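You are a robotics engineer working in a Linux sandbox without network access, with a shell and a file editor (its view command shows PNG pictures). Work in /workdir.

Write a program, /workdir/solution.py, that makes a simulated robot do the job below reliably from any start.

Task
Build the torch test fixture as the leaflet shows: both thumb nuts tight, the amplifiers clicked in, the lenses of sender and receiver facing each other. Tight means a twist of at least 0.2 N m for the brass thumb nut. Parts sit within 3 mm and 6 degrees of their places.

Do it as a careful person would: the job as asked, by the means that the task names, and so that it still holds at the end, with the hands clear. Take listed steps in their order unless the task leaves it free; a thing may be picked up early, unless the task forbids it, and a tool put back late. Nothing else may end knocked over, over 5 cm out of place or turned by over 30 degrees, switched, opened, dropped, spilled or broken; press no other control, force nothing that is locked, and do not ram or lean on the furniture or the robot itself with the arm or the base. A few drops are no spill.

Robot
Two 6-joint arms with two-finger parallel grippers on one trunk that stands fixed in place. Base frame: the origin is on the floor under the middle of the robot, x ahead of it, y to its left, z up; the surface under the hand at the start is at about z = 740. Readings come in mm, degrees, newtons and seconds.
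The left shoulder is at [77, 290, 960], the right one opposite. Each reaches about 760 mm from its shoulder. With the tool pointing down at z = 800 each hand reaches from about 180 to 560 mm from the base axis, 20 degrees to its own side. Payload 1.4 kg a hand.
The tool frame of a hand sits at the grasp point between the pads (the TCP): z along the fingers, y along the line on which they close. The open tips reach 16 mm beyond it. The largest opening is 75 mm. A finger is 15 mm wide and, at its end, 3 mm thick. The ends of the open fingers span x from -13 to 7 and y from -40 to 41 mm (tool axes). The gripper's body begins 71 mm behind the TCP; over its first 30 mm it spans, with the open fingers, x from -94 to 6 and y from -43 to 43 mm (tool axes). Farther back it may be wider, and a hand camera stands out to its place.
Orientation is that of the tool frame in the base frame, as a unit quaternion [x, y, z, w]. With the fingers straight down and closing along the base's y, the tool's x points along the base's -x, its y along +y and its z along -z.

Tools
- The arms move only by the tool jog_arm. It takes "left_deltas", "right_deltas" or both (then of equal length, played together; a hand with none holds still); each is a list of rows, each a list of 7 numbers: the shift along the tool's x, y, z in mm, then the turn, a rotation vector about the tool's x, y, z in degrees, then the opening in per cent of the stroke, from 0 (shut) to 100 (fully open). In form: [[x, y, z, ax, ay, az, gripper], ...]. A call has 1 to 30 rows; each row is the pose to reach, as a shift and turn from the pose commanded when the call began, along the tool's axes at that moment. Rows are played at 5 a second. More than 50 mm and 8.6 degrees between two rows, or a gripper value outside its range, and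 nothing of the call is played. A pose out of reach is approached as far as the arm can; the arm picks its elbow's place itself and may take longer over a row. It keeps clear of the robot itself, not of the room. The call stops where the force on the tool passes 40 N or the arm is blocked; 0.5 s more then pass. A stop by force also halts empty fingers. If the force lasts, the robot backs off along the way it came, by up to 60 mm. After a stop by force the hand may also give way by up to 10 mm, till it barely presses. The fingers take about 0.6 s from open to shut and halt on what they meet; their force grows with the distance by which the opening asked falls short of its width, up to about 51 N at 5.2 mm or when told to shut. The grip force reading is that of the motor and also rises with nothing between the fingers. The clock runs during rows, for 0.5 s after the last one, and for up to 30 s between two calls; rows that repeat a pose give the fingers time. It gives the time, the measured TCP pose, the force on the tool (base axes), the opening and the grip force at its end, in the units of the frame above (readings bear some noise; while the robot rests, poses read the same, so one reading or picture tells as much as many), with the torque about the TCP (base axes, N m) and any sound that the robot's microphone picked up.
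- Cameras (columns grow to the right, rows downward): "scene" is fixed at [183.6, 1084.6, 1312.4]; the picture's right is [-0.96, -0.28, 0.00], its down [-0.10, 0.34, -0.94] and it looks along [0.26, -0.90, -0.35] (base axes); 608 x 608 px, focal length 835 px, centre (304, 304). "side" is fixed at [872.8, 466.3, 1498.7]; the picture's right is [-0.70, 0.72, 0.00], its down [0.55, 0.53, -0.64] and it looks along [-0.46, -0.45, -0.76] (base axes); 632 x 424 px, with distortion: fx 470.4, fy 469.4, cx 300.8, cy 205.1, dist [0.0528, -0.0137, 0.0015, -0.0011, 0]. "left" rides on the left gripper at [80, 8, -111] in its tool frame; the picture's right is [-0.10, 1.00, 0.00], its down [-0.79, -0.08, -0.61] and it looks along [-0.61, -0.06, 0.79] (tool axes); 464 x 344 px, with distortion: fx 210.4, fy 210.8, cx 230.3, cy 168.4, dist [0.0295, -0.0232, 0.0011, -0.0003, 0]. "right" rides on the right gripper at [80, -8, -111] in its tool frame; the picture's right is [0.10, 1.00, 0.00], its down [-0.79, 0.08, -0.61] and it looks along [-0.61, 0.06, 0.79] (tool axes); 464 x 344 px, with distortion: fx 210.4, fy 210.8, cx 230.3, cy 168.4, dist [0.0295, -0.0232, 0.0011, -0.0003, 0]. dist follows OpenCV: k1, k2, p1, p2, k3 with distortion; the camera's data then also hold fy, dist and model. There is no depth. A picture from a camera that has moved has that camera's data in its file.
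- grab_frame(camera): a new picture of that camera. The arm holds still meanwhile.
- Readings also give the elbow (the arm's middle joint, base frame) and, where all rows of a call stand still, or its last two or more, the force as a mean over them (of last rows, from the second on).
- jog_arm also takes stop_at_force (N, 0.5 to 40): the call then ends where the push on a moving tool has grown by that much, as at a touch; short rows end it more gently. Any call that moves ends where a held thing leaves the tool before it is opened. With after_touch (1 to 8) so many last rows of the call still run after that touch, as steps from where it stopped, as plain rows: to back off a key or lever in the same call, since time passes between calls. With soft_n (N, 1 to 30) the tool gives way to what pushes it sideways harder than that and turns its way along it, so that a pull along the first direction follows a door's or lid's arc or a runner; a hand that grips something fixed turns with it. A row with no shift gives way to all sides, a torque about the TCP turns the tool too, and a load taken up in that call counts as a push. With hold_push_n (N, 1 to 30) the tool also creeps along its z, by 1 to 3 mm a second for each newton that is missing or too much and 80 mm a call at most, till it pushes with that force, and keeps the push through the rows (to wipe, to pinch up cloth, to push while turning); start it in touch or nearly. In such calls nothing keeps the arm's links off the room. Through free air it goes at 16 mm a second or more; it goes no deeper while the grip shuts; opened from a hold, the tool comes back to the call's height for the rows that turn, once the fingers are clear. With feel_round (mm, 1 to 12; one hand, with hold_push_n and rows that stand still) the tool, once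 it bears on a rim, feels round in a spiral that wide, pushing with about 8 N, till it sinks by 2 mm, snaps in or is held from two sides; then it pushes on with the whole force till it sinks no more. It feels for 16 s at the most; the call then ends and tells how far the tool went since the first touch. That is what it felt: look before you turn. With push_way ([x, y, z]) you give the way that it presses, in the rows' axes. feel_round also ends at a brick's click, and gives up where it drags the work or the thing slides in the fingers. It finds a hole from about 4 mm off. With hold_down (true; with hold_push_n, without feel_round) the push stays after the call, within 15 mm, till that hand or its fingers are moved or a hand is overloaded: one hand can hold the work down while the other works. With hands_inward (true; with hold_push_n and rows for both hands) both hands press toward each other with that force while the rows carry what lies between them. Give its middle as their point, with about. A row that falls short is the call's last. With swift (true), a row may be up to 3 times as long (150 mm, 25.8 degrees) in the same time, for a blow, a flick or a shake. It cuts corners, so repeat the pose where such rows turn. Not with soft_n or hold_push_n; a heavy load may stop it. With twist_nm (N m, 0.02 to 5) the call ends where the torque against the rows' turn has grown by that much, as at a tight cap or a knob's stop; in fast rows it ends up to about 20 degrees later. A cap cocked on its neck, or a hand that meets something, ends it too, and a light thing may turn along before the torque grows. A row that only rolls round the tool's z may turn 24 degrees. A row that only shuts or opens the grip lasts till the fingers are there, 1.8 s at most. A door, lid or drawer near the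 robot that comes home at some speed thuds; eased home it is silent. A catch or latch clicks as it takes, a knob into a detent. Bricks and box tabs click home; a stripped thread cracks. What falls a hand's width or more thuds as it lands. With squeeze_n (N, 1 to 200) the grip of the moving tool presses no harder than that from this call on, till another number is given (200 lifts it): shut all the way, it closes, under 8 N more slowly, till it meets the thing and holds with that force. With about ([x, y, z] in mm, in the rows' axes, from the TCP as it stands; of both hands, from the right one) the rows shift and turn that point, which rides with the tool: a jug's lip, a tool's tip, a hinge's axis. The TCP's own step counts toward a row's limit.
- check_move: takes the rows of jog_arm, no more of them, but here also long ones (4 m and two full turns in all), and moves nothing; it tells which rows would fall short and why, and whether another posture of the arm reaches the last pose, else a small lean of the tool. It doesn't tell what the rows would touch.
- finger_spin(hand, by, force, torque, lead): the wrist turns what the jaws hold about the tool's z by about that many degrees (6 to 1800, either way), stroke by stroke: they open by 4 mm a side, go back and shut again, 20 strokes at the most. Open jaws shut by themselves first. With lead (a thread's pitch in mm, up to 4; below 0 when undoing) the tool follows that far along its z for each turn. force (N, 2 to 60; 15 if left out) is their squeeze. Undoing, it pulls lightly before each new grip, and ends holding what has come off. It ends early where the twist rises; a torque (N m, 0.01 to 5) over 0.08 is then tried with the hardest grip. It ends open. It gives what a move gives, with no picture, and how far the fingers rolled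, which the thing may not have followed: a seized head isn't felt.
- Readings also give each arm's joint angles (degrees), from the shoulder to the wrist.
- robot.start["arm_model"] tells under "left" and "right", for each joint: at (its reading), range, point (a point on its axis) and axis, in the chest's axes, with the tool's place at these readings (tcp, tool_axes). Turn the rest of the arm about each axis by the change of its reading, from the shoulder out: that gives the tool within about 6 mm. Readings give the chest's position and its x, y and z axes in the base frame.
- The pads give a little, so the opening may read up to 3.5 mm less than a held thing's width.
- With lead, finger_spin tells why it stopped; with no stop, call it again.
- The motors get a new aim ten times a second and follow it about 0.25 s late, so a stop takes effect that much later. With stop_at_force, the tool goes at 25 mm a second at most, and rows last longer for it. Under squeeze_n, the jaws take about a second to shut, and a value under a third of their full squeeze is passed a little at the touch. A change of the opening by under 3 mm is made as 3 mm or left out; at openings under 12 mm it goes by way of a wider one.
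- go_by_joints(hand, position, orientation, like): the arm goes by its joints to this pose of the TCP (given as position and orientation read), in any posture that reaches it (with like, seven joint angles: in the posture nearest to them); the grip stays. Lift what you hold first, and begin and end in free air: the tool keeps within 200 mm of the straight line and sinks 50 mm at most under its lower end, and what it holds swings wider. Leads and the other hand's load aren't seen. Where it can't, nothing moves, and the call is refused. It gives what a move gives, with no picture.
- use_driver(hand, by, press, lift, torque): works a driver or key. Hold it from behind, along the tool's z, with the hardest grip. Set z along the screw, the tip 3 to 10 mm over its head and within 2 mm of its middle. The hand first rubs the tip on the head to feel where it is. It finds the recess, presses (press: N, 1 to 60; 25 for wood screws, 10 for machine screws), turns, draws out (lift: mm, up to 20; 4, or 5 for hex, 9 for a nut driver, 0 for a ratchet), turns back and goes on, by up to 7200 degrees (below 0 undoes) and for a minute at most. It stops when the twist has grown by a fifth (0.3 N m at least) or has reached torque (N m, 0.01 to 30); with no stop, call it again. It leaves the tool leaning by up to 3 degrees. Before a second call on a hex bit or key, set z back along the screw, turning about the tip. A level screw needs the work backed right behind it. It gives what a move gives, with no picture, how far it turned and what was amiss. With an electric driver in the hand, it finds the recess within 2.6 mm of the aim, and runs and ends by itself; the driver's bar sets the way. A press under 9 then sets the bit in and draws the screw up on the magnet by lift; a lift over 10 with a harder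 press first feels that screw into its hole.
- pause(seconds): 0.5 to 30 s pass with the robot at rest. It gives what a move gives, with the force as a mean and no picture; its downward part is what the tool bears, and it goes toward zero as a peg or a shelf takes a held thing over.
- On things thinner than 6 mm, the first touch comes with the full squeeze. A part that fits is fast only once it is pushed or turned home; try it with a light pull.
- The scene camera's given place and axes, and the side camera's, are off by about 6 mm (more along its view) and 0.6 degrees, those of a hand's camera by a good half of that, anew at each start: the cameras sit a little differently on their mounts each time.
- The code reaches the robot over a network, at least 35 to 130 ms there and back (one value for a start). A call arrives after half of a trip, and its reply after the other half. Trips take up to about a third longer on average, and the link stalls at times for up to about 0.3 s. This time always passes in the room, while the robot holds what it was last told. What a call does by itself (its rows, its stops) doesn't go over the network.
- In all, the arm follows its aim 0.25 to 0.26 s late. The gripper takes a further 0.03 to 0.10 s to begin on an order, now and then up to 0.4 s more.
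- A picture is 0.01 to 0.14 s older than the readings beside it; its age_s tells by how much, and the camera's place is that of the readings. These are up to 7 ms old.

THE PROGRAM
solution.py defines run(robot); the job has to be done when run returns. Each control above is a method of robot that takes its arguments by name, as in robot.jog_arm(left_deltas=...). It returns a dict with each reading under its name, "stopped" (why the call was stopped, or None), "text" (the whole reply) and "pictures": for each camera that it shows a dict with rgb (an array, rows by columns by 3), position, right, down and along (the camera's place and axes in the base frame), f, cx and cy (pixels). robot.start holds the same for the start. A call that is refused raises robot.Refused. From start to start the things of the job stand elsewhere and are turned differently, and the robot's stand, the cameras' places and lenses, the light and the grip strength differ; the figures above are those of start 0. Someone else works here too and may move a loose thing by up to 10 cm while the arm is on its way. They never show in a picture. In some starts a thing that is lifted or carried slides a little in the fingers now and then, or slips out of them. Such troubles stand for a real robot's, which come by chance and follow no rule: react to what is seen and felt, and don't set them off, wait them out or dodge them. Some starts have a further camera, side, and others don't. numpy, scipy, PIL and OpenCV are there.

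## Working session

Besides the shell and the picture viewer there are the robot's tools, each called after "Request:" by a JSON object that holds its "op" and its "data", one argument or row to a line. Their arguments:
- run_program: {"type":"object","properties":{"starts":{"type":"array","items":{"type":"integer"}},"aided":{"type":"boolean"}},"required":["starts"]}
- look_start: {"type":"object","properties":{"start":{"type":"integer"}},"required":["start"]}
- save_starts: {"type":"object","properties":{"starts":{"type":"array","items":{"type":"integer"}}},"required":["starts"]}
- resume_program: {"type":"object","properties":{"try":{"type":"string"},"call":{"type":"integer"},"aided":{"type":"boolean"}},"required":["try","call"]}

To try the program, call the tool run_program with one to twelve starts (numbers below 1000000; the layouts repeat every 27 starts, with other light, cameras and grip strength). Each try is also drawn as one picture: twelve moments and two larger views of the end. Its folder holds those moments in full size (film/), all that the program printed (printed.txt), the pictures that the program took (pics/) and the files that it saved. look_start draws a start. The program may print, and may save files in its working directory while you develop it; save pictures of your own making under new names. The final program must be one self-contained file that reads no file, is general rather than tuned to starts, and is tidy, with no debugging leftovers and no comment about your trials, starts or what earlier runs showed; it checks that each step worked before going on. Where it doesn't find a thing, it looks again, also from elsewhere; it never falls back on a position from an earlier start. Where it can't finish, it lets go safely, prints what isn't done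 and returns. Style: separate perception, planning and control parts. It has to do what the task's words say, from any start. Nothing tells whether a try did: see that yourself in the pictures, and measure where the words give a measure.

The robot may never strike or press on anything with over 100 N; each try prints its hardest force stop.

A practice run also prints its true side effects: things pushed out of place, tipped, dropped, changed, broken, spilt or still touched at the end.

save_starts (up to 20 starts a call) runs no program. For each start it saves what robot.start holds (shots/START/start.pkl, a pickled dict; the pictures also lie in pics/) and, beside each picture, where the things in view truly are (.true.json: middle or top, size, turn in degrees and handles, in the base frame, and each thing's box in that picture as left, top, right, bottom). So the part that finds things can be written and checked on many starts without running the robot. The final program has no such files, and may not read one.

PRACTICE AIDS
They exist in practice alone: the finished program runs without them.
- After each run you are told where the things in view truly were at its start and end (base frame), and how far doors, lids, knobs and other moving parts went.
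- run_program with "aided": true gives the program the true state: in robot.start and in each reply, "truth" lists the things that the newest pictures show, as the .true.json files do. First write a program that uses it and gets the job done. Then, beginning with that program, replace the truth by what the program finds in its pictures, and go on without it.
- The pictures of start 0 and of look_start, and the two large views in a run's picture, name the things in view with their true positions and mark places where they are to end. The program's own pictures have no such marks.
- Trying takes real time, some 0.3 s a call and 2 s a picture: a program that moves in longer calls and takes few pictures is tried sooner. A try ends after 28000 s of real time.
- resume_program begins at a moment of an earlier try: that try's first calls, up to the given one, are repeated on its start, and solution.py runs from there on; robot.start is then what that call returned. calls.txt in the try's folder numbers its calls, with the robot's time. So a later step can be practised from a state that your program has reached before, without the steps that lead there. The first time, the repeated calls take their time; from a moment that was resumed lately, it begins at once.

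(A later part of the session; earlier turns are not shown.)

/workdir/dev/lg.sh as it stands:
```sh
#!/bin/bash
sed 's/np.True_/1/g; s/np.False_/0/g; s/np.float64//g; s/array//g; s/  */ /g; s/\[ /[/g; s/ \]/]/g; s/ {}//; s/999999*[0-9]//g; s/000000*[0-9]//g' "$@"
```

Request:
{"op": "run_program", "data": {
  "starts": [142,143,147,153,154,158,159,161],
  "aided": true
}}

```text
start 142: the program ran to its end; ended at 2577 s after 1450 calls; force stops 0; side effects: none; picture: runs/027_start142/film.png
truly, at the start (base frame, mm): buffer middle [416.0, -138.0, 758.0], turned 132.0 degrees; buffer middle [314.0, 172.0, 758.0], turned -63.0 degrees; buffer middle [439.0, 112.0, 758.0], turned -55.0 degrees; buffer middle [604.0, 189.0, 750.0], turned 124.0 degrees; nest plate middle [360.0, -90.0, 764.0], turned -90.0 degrees; barrel holder middle [498.0, 121.0, 784.0], turned 29.0 degrees; head nest middle [321.0, 58.0, 762.0], turned 44.0 degrees; setting gauge middle [652.0, -148.0, 777.0], turned -115.0 degrees; acrylic post middle [339.0, -356.0, 781.0], turned -74.0 degrees; beam sender middle [509.0, -290.0, 761.0], turned 28.0 degrees; acrylic post middle [310.0, -394.0, 773.0], turned -106.0 degrees; beam receiver middle [619.0, -308.0, 752.0], turned 8.0 degrees; brass thumb nut middle [301.0, -46.0, 750.0], turned -168.0 degrees; brass thumb nut middle [415.0, 199.0, 757.0], turned -17.0 degrees; fibre amplifier middle [391.0, -392.0, 752.0], turned 157.0 degrees; fibre amplifier middle [301.0, -301.0, 753.0], turned 64.0 degrees
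truly, at the end (base frame, mm): buffer middle [508.0, -125.0, 772.0], turned -126.0 degrees; buffer middle [543.0, 25.0, 772.0], turned -36.0 degrees; buffer middle [509.0, 25.0, 772.0], turned 95.0 degrees; nest plate middle [526.0, -50.0, 786.0], turned -90.0 degrees; barrel holder middle [527.0, -21.0, 814.0], turned -11.0 degrees; head nest middle [526.0, -78.0, 792.0], turned 80.0 degrees; setting gauge middle [527.0, -22.0, 841.0], turned -113.0 degrees; acrylic post middle [543.0, -190.0, 795.0], turned -90.0 degrees; beam sender middle [481.0, -191.0, 829.0], turned -91.0 degrees; acrylic post middle [477.0, -190.0, 795.0], turned -90.0 degrees; beam receiver middle [539.0, -190.0, 829.0], turned 90.0 degrees; brass thumb nut middle [543.0, -125.0, 799.0], turned -107.0 degrees; brass thumb nut middle [509.0, 25.0, 799.0], turned -84.0 degrees; fibre amplifier middle [468.0, -75.0, 776.0], turned 90.0 degrees; fibre amplifier middle [468.0, -5.0, 776.0], turned 90.0 degrees; teal work t-shirt middle [433.0, 407.0, 770.0], its own corners (two of the hem, then the upper outer ends) [[373.0, 406.0, 741.0], [450.0, 469.0, 746.0], [505.0, 505.0, 741.0], [332.0, 445.0, 741.0]], the middle of its top edge [522.0, 503.0, 745.0], 19% lying open
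Trying again: the buffer is not where it was
Trying again: the setting gauge is nowhere to be seen
Trying again: the setting gauge is nowhere to be seen
Trying again: the fingers do not get down to the part
The fixture is built.

start 143: the program ran to its end; ended at 4288 s after 2363 calls; force stops 0; side effects: none; picture: runs/027_start143/film.png
truly, at the start (base frame, mm): buffer middle [422.0, 92.0, 758.0], turned 81.0 degrees; buffer middle [502.0, 223.0, 758.0], turned 85.0 degrees; buffer middle [503.0, 310.0, 750.0], turned -15.0 degrees; buffer middle [424.0, 261.0, 758.0], turned -177.0 degrees; nest plate middle [360.0, 10.0, 764.0], turned -90.0 degrees; barrel holder middle [577.0, 277.0, 784.0], turned -44.0 degrees; head nest middle [360.0, 153.0, 762.0], turned -90.0 degrees; setting gauge middle [654.0, -361.0, 757.0], turned -94.0 degrees; acrylic post middle [640.0, -76.0, 749.0], turned 96.0 degrees; beam sender middle [348.0, -305.0, 752.0], turned 102.0 degrees; acrylic post middle [357.0, -168.0, 781.0], turned 40.0 degrees; beam receiver middle [481.0, -191.0, 761.0], turned -151.0 degrees; brass thumb nut middle [424.0, 46.0, 757.0], turned -147.0 degrees; brass thumb nut middle [392.0, 221.0, 757.0], turned 126.0 degrees; fibre amplifier middle [420.0, -279.0, 755.0], turned 166.0 degrees; fibre amplifier middle [298.0, 150.0, 752.0], turned -68.0 degrees
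truly, at the end (base frame, mm): buffer middle [509.0, -25.0, 772.0], turned 63.0 degrees; buffer middle [509.0, 125.0, 772.0], turned 83.0 degrees; buffer middle [544.0, -25.0, 772.0], turned -119.0 degrees; buffer middle [543.0, 125.0, 772.0], turned 180.0 degrees; nest plate middle [527.0, 50.0, 786.0], turned -90.0 degrees; barrel holder middle [526.0, 78.0, 814.0], turned -100.0 degrees; head nest middle [526.0, 22.0, 792.0], turned -73.0 degrees; setting gauge middle [643.0, -363.0, 756.0], turned -93.0 degrees; acrylic post middle [640.0, -76.0, 749.0], turned 96.0 degrees; beam sender middle [348.0, -305.0, 752.0], turned 102.0 degrees; acrylic post middle [543.0, -90.0, 795.0], turned 0.0 degrees; beam receiver middle [481.0, -191.0, 761.0], turned -151.0 degrees; brass thumb nut middle [543.0, -25.0, 799.0], turned -173.0 degrees; brass thumb nut middle [510.0, 125.0, 799.0], turned 70.0 degrees; fibre amplifier middle [468.0, 25.0, 776.0], turned 90.0 degrees; fibre amplifier middle [469.0, 95.0, 776.0], turned 90.0 degrees
Trying again: stopped in row 11 (right hand): the held thing left the tool; the commanded pose is now the measured one
Trying again: the fingers do not get down to the part
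Trying again: the head nest does not go in
Trying again: the setting gauge is nowhere to be seen
Trying again: the setting gauge is nowhere to be seen
Trying again: the setting gauge is nowhere to be seen
Trying again: the setting gauge is nowhere to be seen
Trying again: the setting gauge is nowhere to be seen
Trying again: the setting gauge is nowhere to be seen
Trying again: the setting gauge is nowhere to be seen
Trying again: the setting gauge is nowhere to be seen
Trying again: the acrylic post looks different each time
Trying again: the acrylic post looks different each time
CAP

start 147: the program ran to its end; ended at 2475 s after 1329 calls; force stops 0; side effects: none; picture: runs/027_start147/film.png
truly, at the start (base frame, mm): buffer middle [407.0, 313.0, 758.0], turned 151.0 degrees; buffer middle [348.0, 194.0, 750.0], turned 114.0 degrees; buffer middle [348.0, -2.0, 750.0], turned 0.0 degrees; buffer middle [476.0, 264.0, 758.0], turned 158.0 degrees; nest plate middle [410.0, 60.0, 764.0], turned -90.0 degrees; barrel holder middle [723.0, 240.0, 761.0], turned 92.0 degrees; head nest middle [410.0, 203.0, 762.0], turned -90.0 degrees; setting gauge middle [375.0, -87.0, 794.0], turned -105.0 degrees; acrylic post middle [653.0, 131.0, 773.0], turned 180.0 degrees; beam sender middle [341.0, -170.0, 756.0], turned 130.0 degrees; acrylic post middle [487.0, -109.0, 781.0], turned -37.0 degrees; beam receiver middle [534.0, -247.0, 757.0], turned 126.0 degrees; brass thumb nut middle [351.0, 353.0, 750.0], turned -134.0 degrees; brass thumb nut middle [612.0, 358.0, 752.0], turned 166.0 degrees; fibre amplifier middle [468.0, 22.0, 755.0], turned 91.0 degrees; fibre amplifier middle [489.0, -196.0, 755.0], turned 92.0 degrees
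truly, at the end (base frame, mm): buffer middle [558.0, 25.0, 772.0], turned 123.0 degrees; buffer middle [558.0, 175.0, 772.0], turned 99.0 degrees; buffer middle [592.0, 25.0, 772.0], turned -8.0 degrees; buffer middle [593.0, 175.0, 772.0], turned 141.0 degrees; nest plate middle [575.0, 100.0, 786.0], turned -90.0 degrees; barrel holder middle [575.0, 129.0, 814.0], turned 37.0 degrees; head nest middle [575.0, 73.0, 792.0], turned -92.0 degrees; setting gauge middle [575.0, 129.0, 841.0], turned -73.0 degrees; acrylic post middle [526.0, -40.0, 795.0], turned 180.0 degrees; beam sender middle [529.0, -40.0, 829.0], turned -90.0 degrees; acrylic post middle [593.0, -40.0, 795.0], turned -90.0 degrees; beam receiver middle [590.0, -40.0, 829.0], turned 90.0 degrees; brass thumb nut middle [559.0, 175.0, 799.0], turned 179.0 degrees; brass thumb nut middle [593.0, 25.0, 799.0], turned 69.0 degrees; fibre amplifier middle [518.0, 145.0, 776.0], turned 90.0 degrees; fibre amplifier middle [518.0, 75.0, 776.0], turned 91.0 degrees
Trying again: the fingers did not close on the brass thumb nut as they should
Trying again: the brass thumb nut looks different each time
Trying again: the fingers did not close on the barrel holder as they should
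The fixture is built.

start 153: the program ran to its end; ended at 2143 s after 1164 calls; force stops 0; side effects: none; picture: runs/027_start153/film.png
truly, at the start (base frame, mm): buffer middle [521.0, 318.0, 758.0], turned -144.0 degrees; buffer middle [342.0, 191.0, 750.0], turned -158.0 degrees; buffer middle [369.0, 421.0, 747.0], turned -6.0 degrees; buffer middle [407.0, 361.0, 758.0], turned 83.0 degrees; nest plate middle [410.0, 110.0, 764.0], turned -90.0 degrees; barrel holder middle [618.0, 378.0, 784.0], turned 162.0 degrees; head nest middle [517.0, 391.0, 762.0], turned 57.0 degrees; setting gauge middle [534.0, -246.0, 760.0], turned -178.0 degrees; acrylic post middle [396.0, -59.0, 781.0], turned 89.0 degrees; beam sender middle [469.0, 140.0, 761.0], turned 170.0 degrees; acrylic post middle [445.0, -88.0, 781.0], turned 43.0 degrees; beam receiver middle [367.0, -147.0, 761.0], turned -68.0 degrees; brass thumb nut middle [589.0, 294.0, 757.0], turned -178.0 degrees; brass thumb nut middle [449.0, 384.0, 757.0], turned 20.0 degrees; fibre amplifier middle [501.0, -141.0, 755.0], turned -173.0 degrees; fibre amplifier middle [515.0, -93.0, 755.0], turned 46.0 degrees
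truly, at the end (base frame, mm): buffer middle [559.0, 224.0, 772.0], turned -170.0 degrees; buffer middle [559.0, 75.0, 772.0], turned -164.0 degrees; buffer middle [593.0, 224.0, 772.0], turned 56.0 degrees; nest plate middle [576.0, 150.0, 786.0], turned -90.0 degrees; barrel holder middle [576.0, 178.0, 814.0], turned 117.0 degrees; head nest middle [575.0, 122.0, 792.0], turned 27.0 degrees; setting gauge middle [576.0, 179.0, 841.0], turned -130.0 degrees; acrylic post middle [527.0, 10.0, 795.0], turned -180.0 degrees; beam sender middle [530.0, 10.0, 829.0], turned -89.0 degrees; acrylic post middle [593.0, 10.0, 795.0], turned 90.0 degrees; beam receiver middle [590.0, 10.0, 829.0], turned 90.0 degrees; brass thumb nut middle [593.0, 74.0, 799.0], turned 130.0 degrees; brass thumb nut middle [559.0, 224.0, 799.0], turned -29.0 degrees; fibre amplifier middle [518.0, 124.0, 776.0], turned -91.0 degrees; fibre amplifier middle [518.0, 194.0, 776.0], turned -90.0 degrees
The fixture is built.

start 154: the program ran to its end; ended at 3648 s after 2030 calls; force stops 0; side effects: none; picture: runs/027_start154/film.png
truly, at the start (base frame, mm): buffer middle [474.0, 211.0, 750.0], turned -172.0 degrees; buffer middle [433.0, 73.0, 758.0], turned -175.0 degrees; buffer middle [415.0, 118.0, 758.0], turned 0.0 degrees; buffer middle [492.0, 67.0, 758.0], turned -84.0 degrees; nest plate middle [410.0, -90.0, 764.0], turned -90.0 degrees; barrel holder middle [629.0, 187.0, 784.0], turned -21.0 degrees; head nest middle [347.0, 103.0, 758.0], turned 117.0 degrees; setting gauge middle [375.0, -211.0, 794.0], turned 103.0 degrees; acrylic post middle [653.0, -289.0, 773.0], turned -17.0 degrees; beam sender middle [481.0, -301.0, 761.0],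 turned 129.0 degrees; acrylic post middle [498.0, -435.0, 752.0], turned 9.0 degrees; beam receiver middle [578.0, -253.0, 761.0], turned 100.0 degrees; brass thumb nut middle [600.0, 82.0, 757.0], turned -1.0 degrees; brass thumb nut middle [434.0, 171.0, 757.0], turned -65.0 degrees; fibre amplifier middle [374.0, -280.0, 755.0], turned 5.0 degrees; fibre amplifier middle [657.0, -200.0, 751.0], turned 73.0 degrees
truly, at the end (base frame, mm): buffer middle [559.0, -125.0, 772.0], turned 157.0 degrees; buffer middle [560.0, 25.0, 772.0], turned -11.0 degrees; buffer middle [593.0, 25.0, 772.0], turned -68.0 degrees; nest plate middle [577.0, -51.0, 786.0], turned -91.0 degrees; barrel holder middle [577.0, -23.0, 814.0], turned -56.0 degrees; head nest middle [577.0, -79.0, 792.0], turned 71.0 degrees; setting gauge middle [576.0, -23.0, 841.0], turned 113.0 degrees; acrylic post middle [593.0, -190.0, 795.0], turned 0.0 degrees; beam sender middle [482.0, -301.0, 761.0], turned 129.0 degrees; acrylic post middle [498.0, -435.0, 752.0], turned 9.0 degrees; beam receiver middle [590.0, -190.0, 829.0], turned 90.0 degrees; brass thumb nut middle [594.0, -125.0, 799.0], turned -58.0 degrees; brass thumb nut middle [560.0, 25.0, 799.0], turned -108.0 degrees; fibre amplifier middle [519.0, -75.0, 776.0], turned 90.0 degrees; fibre amplifier middle [519.0, -5.0, 776.0], turned 90.0 degrees; teal work t-shirt middle [483.0, 407.0, 770.0], its own corners (two of the hem, then the upper outer ends) [[423.0, 406.0, 741.0], [500.0, 469.0, 746.0], [555.0, 505.0, 741.0], [382.0, 445.0, 741.0]], the middle of its top edge [572.0, 503.0, 745.0], 19% lying open
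Trying again: the buffer is not where it was
Trying again: there is no room to put the nest plate down
Trying again: there is no room to put the nest plate down
Trying again: the acrylic post is not where it was
Trying again: the acrylic post is not where it was
Trying again: the acrylic post looks different each time
Trying again: the acrylic post looks different each time
Trying again: the acrylic post looks different each time
Trying again: the acrylic post looks different each time
Trying again: the acrylic post looks different each time
Trying again: the acrylic post looks different each time
The fixture is built.

start 158: the program ran to its end; ended at 3079 s after 1693 calls; force stops 0; side effects: none; picture: runs/027_start158/film.png
truly, at the start (base frame, mm): buffer middle [516.0, 122.0, 758.0], turned 34.0 degrees; buffer middle [584.0, 120.0, 758.0], turned 3.0 degrees; buffer middle [438.0, 92.0, 758.0], turned -9.0 degrees; buffer middle [447.0, 243.0, 758.0], turned -24.0 degrees; nest plate middle [410.0, -40.0, 764.0], turned -90.0 degrees; barrel holder middle [675.0, 154.0, 764.0], turned 89.0 degrees; head nest middle [367.0, 112.0, 762.0], turned -72.0 degrees; setting gauge middle [557.0, -405.0, 762.0], turned 37.0 degrees; acrylic post middle [443.0, -278.0, 781.0], turned 27.0 degrees; beam sender middle [574.0, -288.0, 761.0], turned -117.0 degrees; acrylic post middle [599.0, -344.0, 773.0], turned 0.0 degrees; beam receiver middle [657.0, -300.0, 753.0], turned -106.0 degrees; brass thumb nut middle [574.0, 211.0, 757.0], turned -123.0 degrees; brass thumb nut middle [390.0, 246.0, 757.0], turned 143.0 degrees; fibre amplifier middle [423.0, -328.0, 755.0], turned -81.0 degrees; fibre amplifier middle [353.0, -284.0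, 753.0], turned -139.0 degrees
truly, at the end (base frame, mm): buffer middle [560.0, 75.0, 772.0], turned 76.0 degrees; buffer middle [559.0, -75.0, 772.0], turned -22.0 degrees; buffer middle [593.0, 75.0, 772.0], turned -32.0 degrees; nest plate middle [576.0, 0.0, 786.0], turned -90.0 degrees; barrel holder middle [576.0, 28.0, 814.0], turned -138.0 degrees; head nest middle [576.0, -28.0, 792.0], turned -86.0 degrees; setting gauge middle [576.0, 28.0, 841.0], turned -86.0 degrees; acrylic post middle [594.0, -140.0, 795.0], turned 0.0 degrees; beam sender middle [531.0, -139.0, 829.0], turned -90.0 degrees; acrylic post middle [528.0, -140.0, 795.0], turned 0.0 degrees; beam receiver middle [590.0, -140.0, 829.0], turned 90.0 degrees; brass thumb nut middle [594.0, -75.0, 799.0], turned -169.0 degrees; brass thumb nut middle [560.0, 75.0, 799.0], turned 99.0 degrees; fibre amplifier middle [519.0, -25.0, 776.0], turned 90.0 degrees; fibre amplifier middle [519.0, 45.0, 776.0], turned 90.0 degrees
Trying again: the setting gauge looks different each time
Trying again: the setting gauge does not go in
Trying again: the barrel holder does not sit in its place
The fixture is built.

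start 159: the program ran to its end; ended at 2144 s after 1186 calls; force stops 0; side effects: none; picture: runs/027_start159/film.png
truly, at the start (base frame, mm): buffer middle [202.0, 112.0, 750.0], turned -118.0 degrees; buffer middle [322.0, 155.0, 758.0], turned -152.0 degrees; buffer middle [503.0, 21.0, 750.0], turned 23.0 degrees; buffer middle [220.0, 326.0, 758.0], turned -92.0 degrees; nest plate middle [260.0, 60.0, 764.0], turned -90.0 degrees; barrel holder middle [307.0, 348.0, 784.0], turned -38.0 degrees; head nest middle [260.0, 203.0, 762.0], turned -90.0 degrees; setting gauge middle [304.0, -165.0, 794.0], turned -40.0 degrees; acrylic post middle [252.0, -244.0, 773.0], turned -41.0 degrees; beam sender middle [185.0, -18.0, 753.0], turned 61.0 degrees; acrylic post middle [321.0, -23.0, 781.0], turned 157.0 degrees; beam receiver middle [389.0, -154.0, 761.0], turned -170.0 degrees; brass thumb nut middle [398.0, 245.0, 757.0], turned -180.0 degrees; brass thumb nut middle [509.0, 329.0, 753.0], turned -84.0 degrees; fibre amplifier middle [201.0, -82.0, 753.0], turned 161.0 degrees; fibre amplifier middle [351.0, -237.0, 753.0], turned -79.0 degrees
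truly, at the end (base frame, mm): buffer middle [409.0, 26.0, 772.0], turned -149.0 degrees; buffer middle [409.0, 176.0, 772.0], turned 9.0 degrees; buffer middle [443.0, 175.0, 772.0], turned -52.0 degrees; nest plate middle [426.0, 100.0, 786.0], turned -90.0 degrees; barrel holder middle [425.0, 128.0, 814.0], turned -111.0 degrees; head nest middle [425.0, 72.0, 792.0], turned -149.0 degrees; setting gauge middle [425.0, 129.0, 841.0], turned 27.0 degrees; acrylic post middle [377.0, -40.0, 795.0], turned -90.0 degrees; beam sender middle [185.0, -18.0, 753.0], turned 61.0 degrees; acrylic post middle [443.0, -39.0, 795.0], turned 90.0 degrees; beam receiver middle [439.0, -39.0, 829.0], turned 90.0 degrees; brass thumb nut middle [409.0, 176.0, 799.0], turned 137.0 degrees; brass thumb nut middle [443.0, 26.0, 799.0], turned 180.0 degrees; fibre amplifier middle [435.0, 300.0, 755.0], turned -71.0 degrees; fibre amplifier middle [338.0, 262.0, 761.0], turned -90.0 degrees; fixture kit board middle [350.0, 60.0, 750.0], turned -90.0 degrees
Trying again: the fingers do not get down to the part
Trying again: a move fell short
Trying again: the fingers do not get down to the part
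Trying again: the fingers do not get down to the part
Trying again: the fingers do not get down to the part
Trying again: the fingers do not get down to the part
Trying again: the fingers do not get down to the part
Trying again: the fingers do not get down to the part
Trying again: the fingers did not close on the setting gauge as they should
Trying again: the fingers did not close on the acrylic post as they should
Trying again: a move fell short
Trying again: a move fell short
Trying again: a move fell short
Trying again: a move fell short
CAP

start 161: the program ran to its end; ended at 2715 s after 1431 calls; force stops 0; side effects: none; picture: runs/027_start161/film.png
truly, at the start (base frame, mm): buffer middle [591.0, 238.0, 758.0], turned 125.0 degrees; buffer middle [517.0, 62.0, 758.0], turned -1.0 degrees; buffer middle [447.0, 365.0, 750.0], turned 146.0 degrees; buffer middle [416.0, 173.0, 758.0], turned 69.0 degrees; nest plate middle [460.0, 60.0, 764.0], turned -90.0 degrees; barrel holder middle [662.0, 405.0, 761.0], turned 172.0 degrees; head nest middle [398.0, 291.0, 758.0], turned -28.0 degrees; setting gauge middle [500.0, -206.0, 794.0], turned -141.0 degrees; acrylic post middle [501.0, -136.0, 781.0], turned -74.0 degrees; beam sender middle [712.0, -183.0, 753.0], turned -120.0 degrees; acrylic post middle [704.0, 26.0, 773.0], turned -36.0 degrees; beam receiver middle [685.0, -117.0, 761.0], turned 109.0 degrees; brass thumb nut middle [516.0, 192.0, 757.0], turned -104.0 degrees; brass thumb nut middle [552.0, 272.0, 757.0], turned -11.0 degrees; fibre amplifier middle [401.0, -101.0, 753.0], turned 28.0 degrees; fibre amplifier middle [458.0, -116.0, 755.0], turned 99.0 degrees
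truly, at the end (base frame, mm): buffer middle [610.0, 25.0, 772.0], turned 89.0 degrees; buffer middle [644.0, 175.0, 772.0], turned -3.0 degrees; buffer middle [610.0, 175.0, 772.0], turned 54.0 degrees; buffer middle [644.0, 25.0, 772.0], turned 13.0 degrees; nest plate middle [627.0, 100.0, 786.0], turned -91.0 degrees; barrel holder middle [626.0, 129.0, 814.0], turned -78.0 degrees; head nest middle [626.0, 73.0, 792.0], turned -124.0 degrees; setting gauge middle [626.0, 129.0, 841.0], turned -114.0 degrees; acrylic post middle [644.0, -40.0, 795.0], turned -90.0 degrees; beam sender middle [580.0, -40.0, 829.0], turned -91.0 degrees; acrylic post middle [577.0, -40.0, 795.0], turned 0.0 degrees; beam receiver middle [640.0, -40.0, 829.0], turned 91.0 degrees; brass thumb nut middle [610.0, 175.0, 799.0], turned -144.0 degrees; brass thumb nut middle [644.0, 25.0, 799.0], turned -47.0 degrees; fibre amplifier middle [569.0, 75.0, 776.0], turned 90.0 degrees; fibre amplifier middle [569.0, 145.0, 776.0], turned 90.0 degrees
Trying again: the fingers do not get down to the part
The fixture is built.
```

```bash
cd /workdir; f=runs/027_start143/log.txt; dev/lg.sh $f | sed -n '1,/SET UP/p' | cut -c1-170; dev/lg.sh $f | grep -n -B7 "^!!" | cut -c1-170 | head -150
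```

```text
calibrate left True 11110111 61
calibrate right True 11110111 113.5
leaflet [308 -16.5 828] case 1
 sight#2 send R b 1.23 sh 0.7 lead 3 moved [0.6 -1.6 -2.7] 6 TRUE[0.9 -0.9 -0.3] t90/90 y102
 sight#3 send Rr b 1.19 sh 0.49 lead 1 moved [0.4 -1.8 -2.7] 6 TRUE[1.2 -0.6 -0.3] t90/90 y102
 sight#4 send RrR b 1.25 sh 0.52 lead 21 moved [-0.2 -1.5 -1.4] 87 TRUE[4.8 -1.5 1.4] t90/91 y102
 sight#5 gaug r b 0.67 sh 0.46 lead 99 moved [-1.4 0.3 0.0] 0 TRUE[1.7 1.8 0.6] t90/90 y-94
 sight#6 gaug rR b 0.49 sh 0.37 lead 99 moved [-0.5 0.1 -0.0] 0 TRUE[0.8 2.0 0.6] t90/90 y-94
 sight#7 gaug rRr b 0.47 sh 0.39 lead 99 moved [0.2 0.5 -0.0] 0 TRUE[0.1 1.7 0.6] t90/90 y-94
 find.. gaug
 sight#8 gaug r b 0.59 sh 0.45 lead 99 moved [-1.4 0.4 0.0] 0 TRUE[1.7 1.8 0.6] t90/90 y-94
 sight#9 gaug rR b 0.5 sh 0.36 lead 99 moved [0.1 0.4 0.0] 0 TRUE[0.2 1.7 0.6] t90/90 y-94
 sight#10 gaug rRr b 0.45 sh 0.39 lead 99 moved [0.3 1.2 0.0] 0 TRUE[0.0 1.0 0.6] t90/90 y-94
 sight#11 gaug r b 0.72 sh 0.45 lead 99 moved [-1.4 0.2 0.0] 0 TRUE[1.6 1.7 0.6] t90/90 y-94
 sight#12 gaug rR b 0.48 sh 0.38 lead 99 moved [-0.0 0.2 0.0] 0 TRUE[0.2 1.7 0.6] t90/90 y-94
 sight#13 gaug rRr b 0.46 sh 0.4 lead 99 moved [0.2 0.5 0.0] 0 TRUE[-0.0 1.4 0.6] t90/90 y-94
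 sight#14 gaug r b 0.62 sh 0.31 lead 99 moved [-2.2 0.2 -0.0] 0 TRUE[-4.3 2.2 0.6] t90/90 y-94
 sight#15 gaug rr b 0.57 sh 0.36 lead 99 moved [-3.3 0.4 -0.0] 0 TRUE[-3.3 2.0 0.6] t90/90 y-94
 sight#16 gaug rrr b 0.54 sh 0.38 lead 99 moved [-3.8 0.7 -0.0] 0 TRUE[-2.8 1.6 0.6] t90/90 y-94
 FIND gaug False 356.9
left mount [-3.4 -3.5 5.2] off [0.5 0.3 0.8 -0.3 2.1 3.4]
right mount [1.2 2.7 -2.9] off [0.1 -0.5 0.4 1.5 -0.1 -1.3]
 plat ([-150 0.1 764] 1.39 99 TRUE[0.2 -0.1 0.1] t0/0 y-90)
 nest ([-150 144 763] 1.37 99 TRUE[0.4 -0.8 -1.4] t0/2 y-90)
 send ([-167 -314 754] 1.25 21.16 TRUE[4.8 -1.5 1.4] t90/91 y102)
 rece ([-31.3 -198 761] 1.32 9.82 TRUE[0.8 -0.4 -0.1] t0/0 y-151)
 ampl ([-213 140 752] 1.26 99 TRUE[1.2 -0.1 -0.4] t104/103 y-68)
 ampl ([-91.0 -286 757] 1.29 67.05 TRUE[1.0 -3.0 -2.4] t90/89 y166)
 nut ([-86.1 35.9 757] 1.5 36.9 TRUE[0.1 0.1 -0.0] t0/0 y-147)
 nut ([-118 211 757] 1.47 37.49 TRUE[-0.1 -0.1 -0.0] t0/0 y126)
 buff ([-86.2 251 758] 1.49 99 TRUE[0.2 -0.2 0.0] t0/0 y-177)
 buff ([-7.0 301 750] 1.32 99 TRUE[0.0 -0.8 -0.0] t0/0 y-15)
 buff ([-8.1 213 758] 1.5 99 TRUE[0.1 -0.1 -0.0] t0/0 y85)
 buff ([-88.0 82.2 758] 1.5 99 TRUE[0.0 -0.2 -0.0] t0/0 y81)
 gaug LOST
 hold ([67.9 267 784] 1.17 99 TRUE[-0.9 -0.1 -0.1] t0/0 y-44)
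 post ([-153 -179 781] 1.26 99 TRUE[0.1 0.6 -0.0] t0/0 y40)
 post ([130 -86.5 749] 1.04 99 TRUE[-0.1 0.5 0.1] t90/90 y96)
SET UP 356.9 (scene side) | wall 428 cpu 59 rob 244 pic 37/52
140- sight#43 nut Rss b 1.39 sh 0.63 lead 85 moved [0.2 0.1 0.0] 0 TRUE[-0.1 -0.0 -0.1] t0/0 y-147
141- pick right [-85.9 36.0 757] cost 2.36 tilt 25 w 26 
142- at grasp [-1.0 -0.7 -1.1] [-0.3 0.3 -0.1] n 3
143- held#44 1 [0.5 -0.0 -0.7 0.0 1.0 -0.0] TRUE[0.4 0.0 -0.6] t0/1 y-147
144- holding 24.3 None
145- STOP stopped in row 11 (right hand): the held thing left the tool; the commanded pose is now the measured one 996 call 524
146- glide stopped in row 11 (right hand) right from [45.9 45.5 85.4 24.0 10.9 27.2] to [29.7 51.7 63.1 36.1 -0.7 1.6] at [29.4 50.8 60.6 39.5 -1.9 -1.5] travel carry
147:!! Trying again: stopped in row 11 (right hand): the held thing left the tool; the commanded pose is now the measured one 996
--
174- stroke 121 0 e0 ([0.7 0.8 1.5] 2) mz -0.13 op 24.8 z 802.31 1199
175- stroke 121 0 e0 ([-0.8 -0.1 2.1] 1) mz -0.15 op 25.4 z 801.97 1212
176- stroke 121 0 e0 ([-0.7 0.2 -0.1] 1) mz -0.12 op 25.2 z 801.63 1225
177- stroke 121 0 e0 ([-1.6 -1.1 0.9] 1) mz -0.16 op 24.9 z 801.3 1238
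178- sight#50 nut Rss b 0.94 sh 0.28 lead 26 moved [0.6 0.3 0.7] 0 TRUE[-0.8 -0.1 -1.0] t0/0 y42
179- SEATED nut [0.5 0.1 2.3] 0 TRUE[0.0 0.0 2.0] t0/0 y42
180- strokes (right 120 tilt 35)
181:!! Trying again: the fingers do not get down to the part 1258
--
291- peck 0 trim [-4.7 3.5 0.0] 3 down 791.78 end [-3.2 3.1 0.4 -0.1 -1.7 -0.6] sag [-0.4 0.0 0.1]
292- held#83 1 [-0.1 0.0 -0.2 -0.1 -0.4 0.1] TRUE[-0.3 -0.6 -1.4] t2/1 y-132
293- peck 0 trim [-3.0 1.0 0.1] 3 down 791.78 end [-6.2 2.7 -29.7 -0.6 -0.4 0.1] sag [-0.8 0.0 0.1]
294- peck 0 trim [-4.3 2.1 -0.2] 3 down 797.97 end [-12.9 5.9 -0.4 0.2 0.2 -0.5] sag [-0.6 0.1 0.1]
295- held#84 1 [-0.2 -0.1 0.2 0.2 0.0 -0.1] TRUE[0.3 -0.2 -1.2] t2/1 y-87
296- carried True to [-110 0.0 762] tilt 30 over 11.23
297- sight#85 nest Lss b 1.24 sh 0.61 lead 76 moved [0.9 -1.2 0.0] 0 TRUE[-0.9 1.8 -0.0] t0/0 y-88
298:!! Trying again: the head nest does not go in 1998
--
332- sight#96 gaug r b 0.67 sh 0.37 lead 99 moved [-0.3 0.8 -0.0] 3 TRUE[-5.2 -0.2 0.6] t90/90 y-94
333- sight#97 gaug rr b 0.59 sh 0.39 lead 99 moved [-2.6 0.4 -0.0] 4 TRUE[-2.9 0.2 0.6] t90/90 y-94
334- sight#98 gaug rrr b 0.64 sh 0.39 lead 99 moved [-2.6 0.5 -0.0] 4 TRUE[-2.9 0.0 0.6] t90/90 y-94
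335- sight#99 gaug r b 0.49 sh 0.38 lead 99 moved [-4.3 0.9 -0.0] 0 TRUE[-2.8 1.0 0.6] t90/90 y-94
336- sight#100 gaug rr b 0.51 sh 0.34 lead 99 moved [-2.5 0.8 -0.0] 1 TRUE[-14.5 -0.9 -0.4] t90/90 y-93
337- sight#101 gaug rrR b 0.52 sh 0.33 lead 99 moved [-1.8 1.5 0.0] 1 TRUE[-16.3 -1.6 -0.4] t90/90 y-93
338- FIND gaug False 2326.5
339:!! Trying again: the setting gauge is nowhere to be seen 2326
--
351- sight#109 gaug r b 0.47 sh 0.18 lead 99 moved [-0.5 0.1 0.0] 1 TRUE[11.7 23.4 -0.4] t90/90 y-93
352- sight#110 gaug rr b 0.45 sh 0.15 lead 99 moved [-0.4 0.7 -0.0] 2 TRUE[11.6 22.8 -0.4] t90/90 y-93
353- sight#111 gaug rrr b 0.47 sh 0.15 lead 99 moved [-0.8 0.5 -0.0] 2 TRUE[12.1 23.0 -0.4] t90/90 y-93
354- sight#112 gaug r b 0.55 sh 0.43 lead 99 moved [-2.4 0.7 0.0] 0 TRUE[-1.0 0.1 -0.4] t90/90 y-93
355- sight#113 gaug rr b 0.64 sh 0.43 lead 99 moved [-2.7 0.8 0.0] 0 TRUE[-0.7 -0.0 -0.4] t90/90 y-93
356- sight#114 gaug rrR b 0.65 sh 0.43 lead 99 moved [-2.6 0.7 0.0] 0 TRUE[-0.8 0.1 -0.4] t90/90 y-93
357- FIND gaug False 2534.6
358:!! Trying again: the setting gauge is nowhere to be seen 2535
--
373- sight#125 gaug r b 0.57 sh 0.28 lead 99 moved [19.5 -7.9 -3.2] 7 TRUE[-19.9 4.2 2.8] t90/90 y-93
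374- sight#126 gaug rr b 0.33 sh 0.23 lead 99 moved [-0.3 -1.6 0.0] 5 TRUE[-0.1 -2.1 -0.4] t90/90 y-93
375- sight#127 gaug rrr b 0.35 sh 0.23 lead 99 moved [-0.5 -2.2 -0.0] 5 TRUE[0.1 -1.5 -0.4] t90/90 y-93
376- sight#128 gaug r b 0.69 sh 0.37 lead 99 moved [1.5 -8.9 0.0] 17 TRUE[-9.3 0.4 -0.4] t90/90 y-93
377- sight#129 gaug rr b 0.07 sh 0.13 lead 99 moved [-0.6 -1.1 -0.0] 2 TRUE[-7.2 -7.4 -0.4] t90/90 y-93
378- sight#130 gaug rrr b 0.54 sh 0.33 lead 99 moved [-0.3 -7.7 -0.0] 17 TRUE[-7.4 -0.7 -0.4] t90/90 y-93
379- FIND gaug False 2761
380:!! Trying again: the setting gauge is nowhere to be seen 2761
--
389- sight#135 gaug r b 0.57 sh 0.33 lead 99 moved [-1.5 0.6 -0.0] 0 TRUE[-7.5 -1.5 -0.4] t90/90 y-93
390- sight#136 gaug rr b 0.55 sh 0.33 lead 99 moved [-2.5 0.1 -0.0] 0 TRUE[-6.5 -1.0 -0.4] t90/90 y-93
391- sight#137 gaug rrr b 0.66 sh 0.32 lead 99 moved [-1.7 0.3 -0.0] 0 TRUE[-7.3 -1.2 -0.4] t90/90 y-93
392- sight#138 gaug r b 0.6 sh 0.43 lead 99 moved [0.6 0.6 -0.0] 0 TRUE[-0.5 -0.1 -0.4] t90/90 y-93
393- sight#139 gaug rr b 0.71 sh 0.44 lead 99 moved [0.3 0.8 -0.0] 0 TRUE[-0.2 -0.3 -0.4] t90/90 y-93
394- sight#140 gaug rrR b 0.71 sh 0.43 lead 99 moved [0.4 0.8 -0.0] 0 TRUE[-0.3 -0.4 -0.4] t90/90 y-93
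395- FIND gaug False 2964.3
396:!! Trying again: the setting gauge is nowhere to be seen 2964
--
414- sight#154 gaug r b 0.5 sh 0.24 lead 99 moved [17.7 3.2 0.0] 1 TRUE[-19.9 -1.7 -0.4] t90/90 y-93
415- sight#155 gaug rr b 0.64 sh 0.34 lead 99 moved [3.7 4.2 0.0] 1 TRUE[-5.9 -2.8 -0.4] t90/90 y-93
416- sight#156 gaug rrr b 0.44 sh 0.39 lead 99 moved [-0.8 1.0 0.0] 1 TRUE[-1.3 0.4 -0.4] t90/90 y-93
417- sight#157 gaug r b 0.74 sh 0.42 lead 99 moved [-0.6 0.6 -0.0] 1 TRUE[0.8 -0.4 -0.4] t90/90 y-93
418- sight#158 gaug rr b 0.67 sh 0.44 lead 99 moved [-0.5 0.6 -0.0] 1 TRUE[0.7 -0.4 -0.4] t90/90 y-93
419- sight#159 gaug rrr b 0.62 sh 0.45 lead 99 moved [0.4 0.4 -0.0] 1 TRUE[-0.2 -0.2 -0.4] t90/90 y-93
420- FIND gaug False 3223.4
421:!! Trying again: the setting gauge is nowhere to be seen 3223
--
436- sight#170 gaug r b 0.74 sh 0.41 lead 99 moved [0.3 0.3 -0.0] 0 TRUE[-0.1 -0.2 -0.4] t90/90 y-93
437- sight#171 gaug rr b 0.76 sh 0.43 lead 99 moved [-0.2 0.4 -0.0] 0 TRUE[0.5 -0.3 -0.4] t90/90 y-93
438- sight#172 gaug rrr b 0.67 sh 0.44 lead 99 moved [0.6 0.2 -0.0] 0 TRUE[-0.4 -0.2 -0.4] t90/90 y-93
439- sight#173 gaug R b 0.66 sh 0.38 lead 99 moved [6.9 7.4 0.0] 10 TRUE[-11.6 0.7 -0.4] t90/90 y-93
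440- sight#174 gaug Rr b 0.21 sh 0.15 lead 99 moved [-0.9 -0.0 0.0] 0 TRUE[-3.7 8.1 -0.4] t90/90 y-93
441- sight#175 gaug Rrr b 0.28 sh 0.14 lead 99 moved [-0.7 0.2 -0.0] 0 TRUE[-3.9 7.8 -0.4] t90/90 y-93
442- FIND gaug False 3465.5
443:!! Trying again: the setting gauge is nowhere to be seen 3466
--
455- sight#183 gaug r b 0.6 sh 0.44 lead 99 moved [-0.6 0.5 0.0] 0 TRUE[-0.9 0.2 -0.4] t90/90 y-93
456- sight#184 gaug rr b 0.69 sh 0.44 lead 99 moved [-0.8 0.6 -0.0] 0 TRUE[-0.7 0.0 -0.4] t90/90 y-93
457- sight#185 gaug rrR b 0.69 sh 0.43 lead 99 moved [-0.9 0.6 -0.0] 0 TRUE[-0.7 0.1 -0.4] t90/90 y-93
458- sight#186 gaug r b 0.55 sh 0.44 lead 99 moved [1.1 0.3 -0.0] 0 TRUE[-0.5 0.0 -0.4] t90/90 y-93
459- sight#187 gaug rr b 0.68 sh 0.45 lead 99 moved [0.9 0.4 -0.0] 0 TRUE[-0.4 -0.1 -0.4] t90/90 y-93
460- sight#188 gaug rrR b 0.65 sh 0.43 lead 99 moved [1.0 0.3 -0.0] 0 TRUE[-0.4 -0.0 -0.4] t90/90 y-93
461- FIND gaug False 3684.7
462:!! Trying again: the setting gauge is nowhere to be seen 3685
--
477- sight#199 gaug r b 0.55 sh 0.43 lead 99 moved [-0.6 0.7 0.0] 0 TRUE[-0.8 0.2 -0.4] t90/90 y-93
478- sight#200 gaug rr b 0.65 sh 0.44 lead 99 moved [-0.9 0.8 0.0] 1 TRUE[-0.5 0.1 -0.4] t90/90 y-93
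479- sight#201 gaug rrR b 0.66 sh 0.43 lead 99 moved [-0.9 0.7 -0.0] 1 TRUE[-0.5 0.1 -0.4] t90/90 y-93
480- sight#202 gaug r b 0.57 sh 0.44 lead 99 moved [0.5 0.3 -0.0] 0 TRUE[-0.3 0.2 -0.4] t90/90 y-93
481- sight#203 gaug rr b 0.69 sh 0.45 lead 99 moved [0.2 0.4 -0.0] 0 TRUE[0.0 0.1 -0.4] t90/90 y-93
482- sight#204 gaug rrR b 0.67 sh 0.43 lead 99 moved [0.2 0.4 -0.0] 0 TRUE[-0.0 0.1 -0.4] t90/90 y-93
483- FIND gaug False 3925
484:!! Trying again: the setting gauge is nowhere to be seen 3925
--
514- sight#222 post R b 0.68 sh 0.24 lead 99 moved [-0.1 0.0 0.0] 0 TRUE[-0.3 0.4 0.1] t90/90 y96
515- sight#223 post RR b 0.77 sh 0.23 lead 99 moved [-0.1 0.1 0.0] 0 TRUE[-0.3 0.3 0.1] t90/90 y96
516- sight#224 post RRL b 0.89 sh 0.23 lead 99 moved [-0.1 0.2 0.0] 0 TRUE[-0.3 0.2 0.1] t90/90 y96
517- sight#225 post Rss b 0.7 sh 0.26 lead 99 moved [0.1 -0.2 0.0] 1 TRUE[-0.4 0.4 0.1] t90/90 y96
518- sight#226 post R b 0.67 sh 0.24 lead 99 moved [0.0 -0.3 0.0] 1 TRUE[-0.3 0.5 0.1] t90/90 y96
519- sight#227 post RR b 0.76 sh 0.23 lead 99 moved [-0.0 -0.1 0.0] 0 TRUE[-0.3 0.4 0.1] t90/90 y96
520- sight#228 post RRL b 0.9 sh 0.23 lead 99 moved [0.0 -0.1 0.0] 0 TRUE[-0.3 0.4 0.1] t90/90 y96
521:!! Trying again: the acrylic post looks different each time 4141
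--
533- sight#238 post R b 0.69 sh 0.24 lead 99 moved [0.0 -0.1 0.0] 0 TRUE[-0.4 0.5 0.1] t90/90 y96
534- sight#239 post RR b 0.77 sh 0.22 lead 99 moved [0.0 -0.0 0.0] 0 TRUE[-0.4 0.5 0.1] t90/90 y96
535- sight#240 post RRL b 0.9 sh 0.23 lead 99 moved [0.0 -0.0 0.0] 0 TRUE[-0.4 0.5 0.1] t90/90 y96
536- sight#241 post Rss b 0.7 sh 0.26 lead 99 moved [0.0 0.1 0.0] 0 TRUE[-0.4 0.4 0.1] t90/90 y96
537- sight#242 post R b 0.67 sh 0.24 lead 99 moved [-0.0 -0.0 0.0] 0 TRUE[-0.4 0.5 0.1] t90/90 y96
538- sight#243 post RR b 0.76 sh 0.22 lead 99 moved [-0.0 -0.0 0.0] 0 TRUE[-0.4 0.5 0.1] t90/90 y96
539- sight#244 post RRL b 0.88 sh 0.23 lead 99 moved [-0.0 0.0 -0.0] 0 TRUE[-0.3 0.5 0.1] t90/90 y96
540:!! Trying again: the acrylic post looks different each time 4288
```

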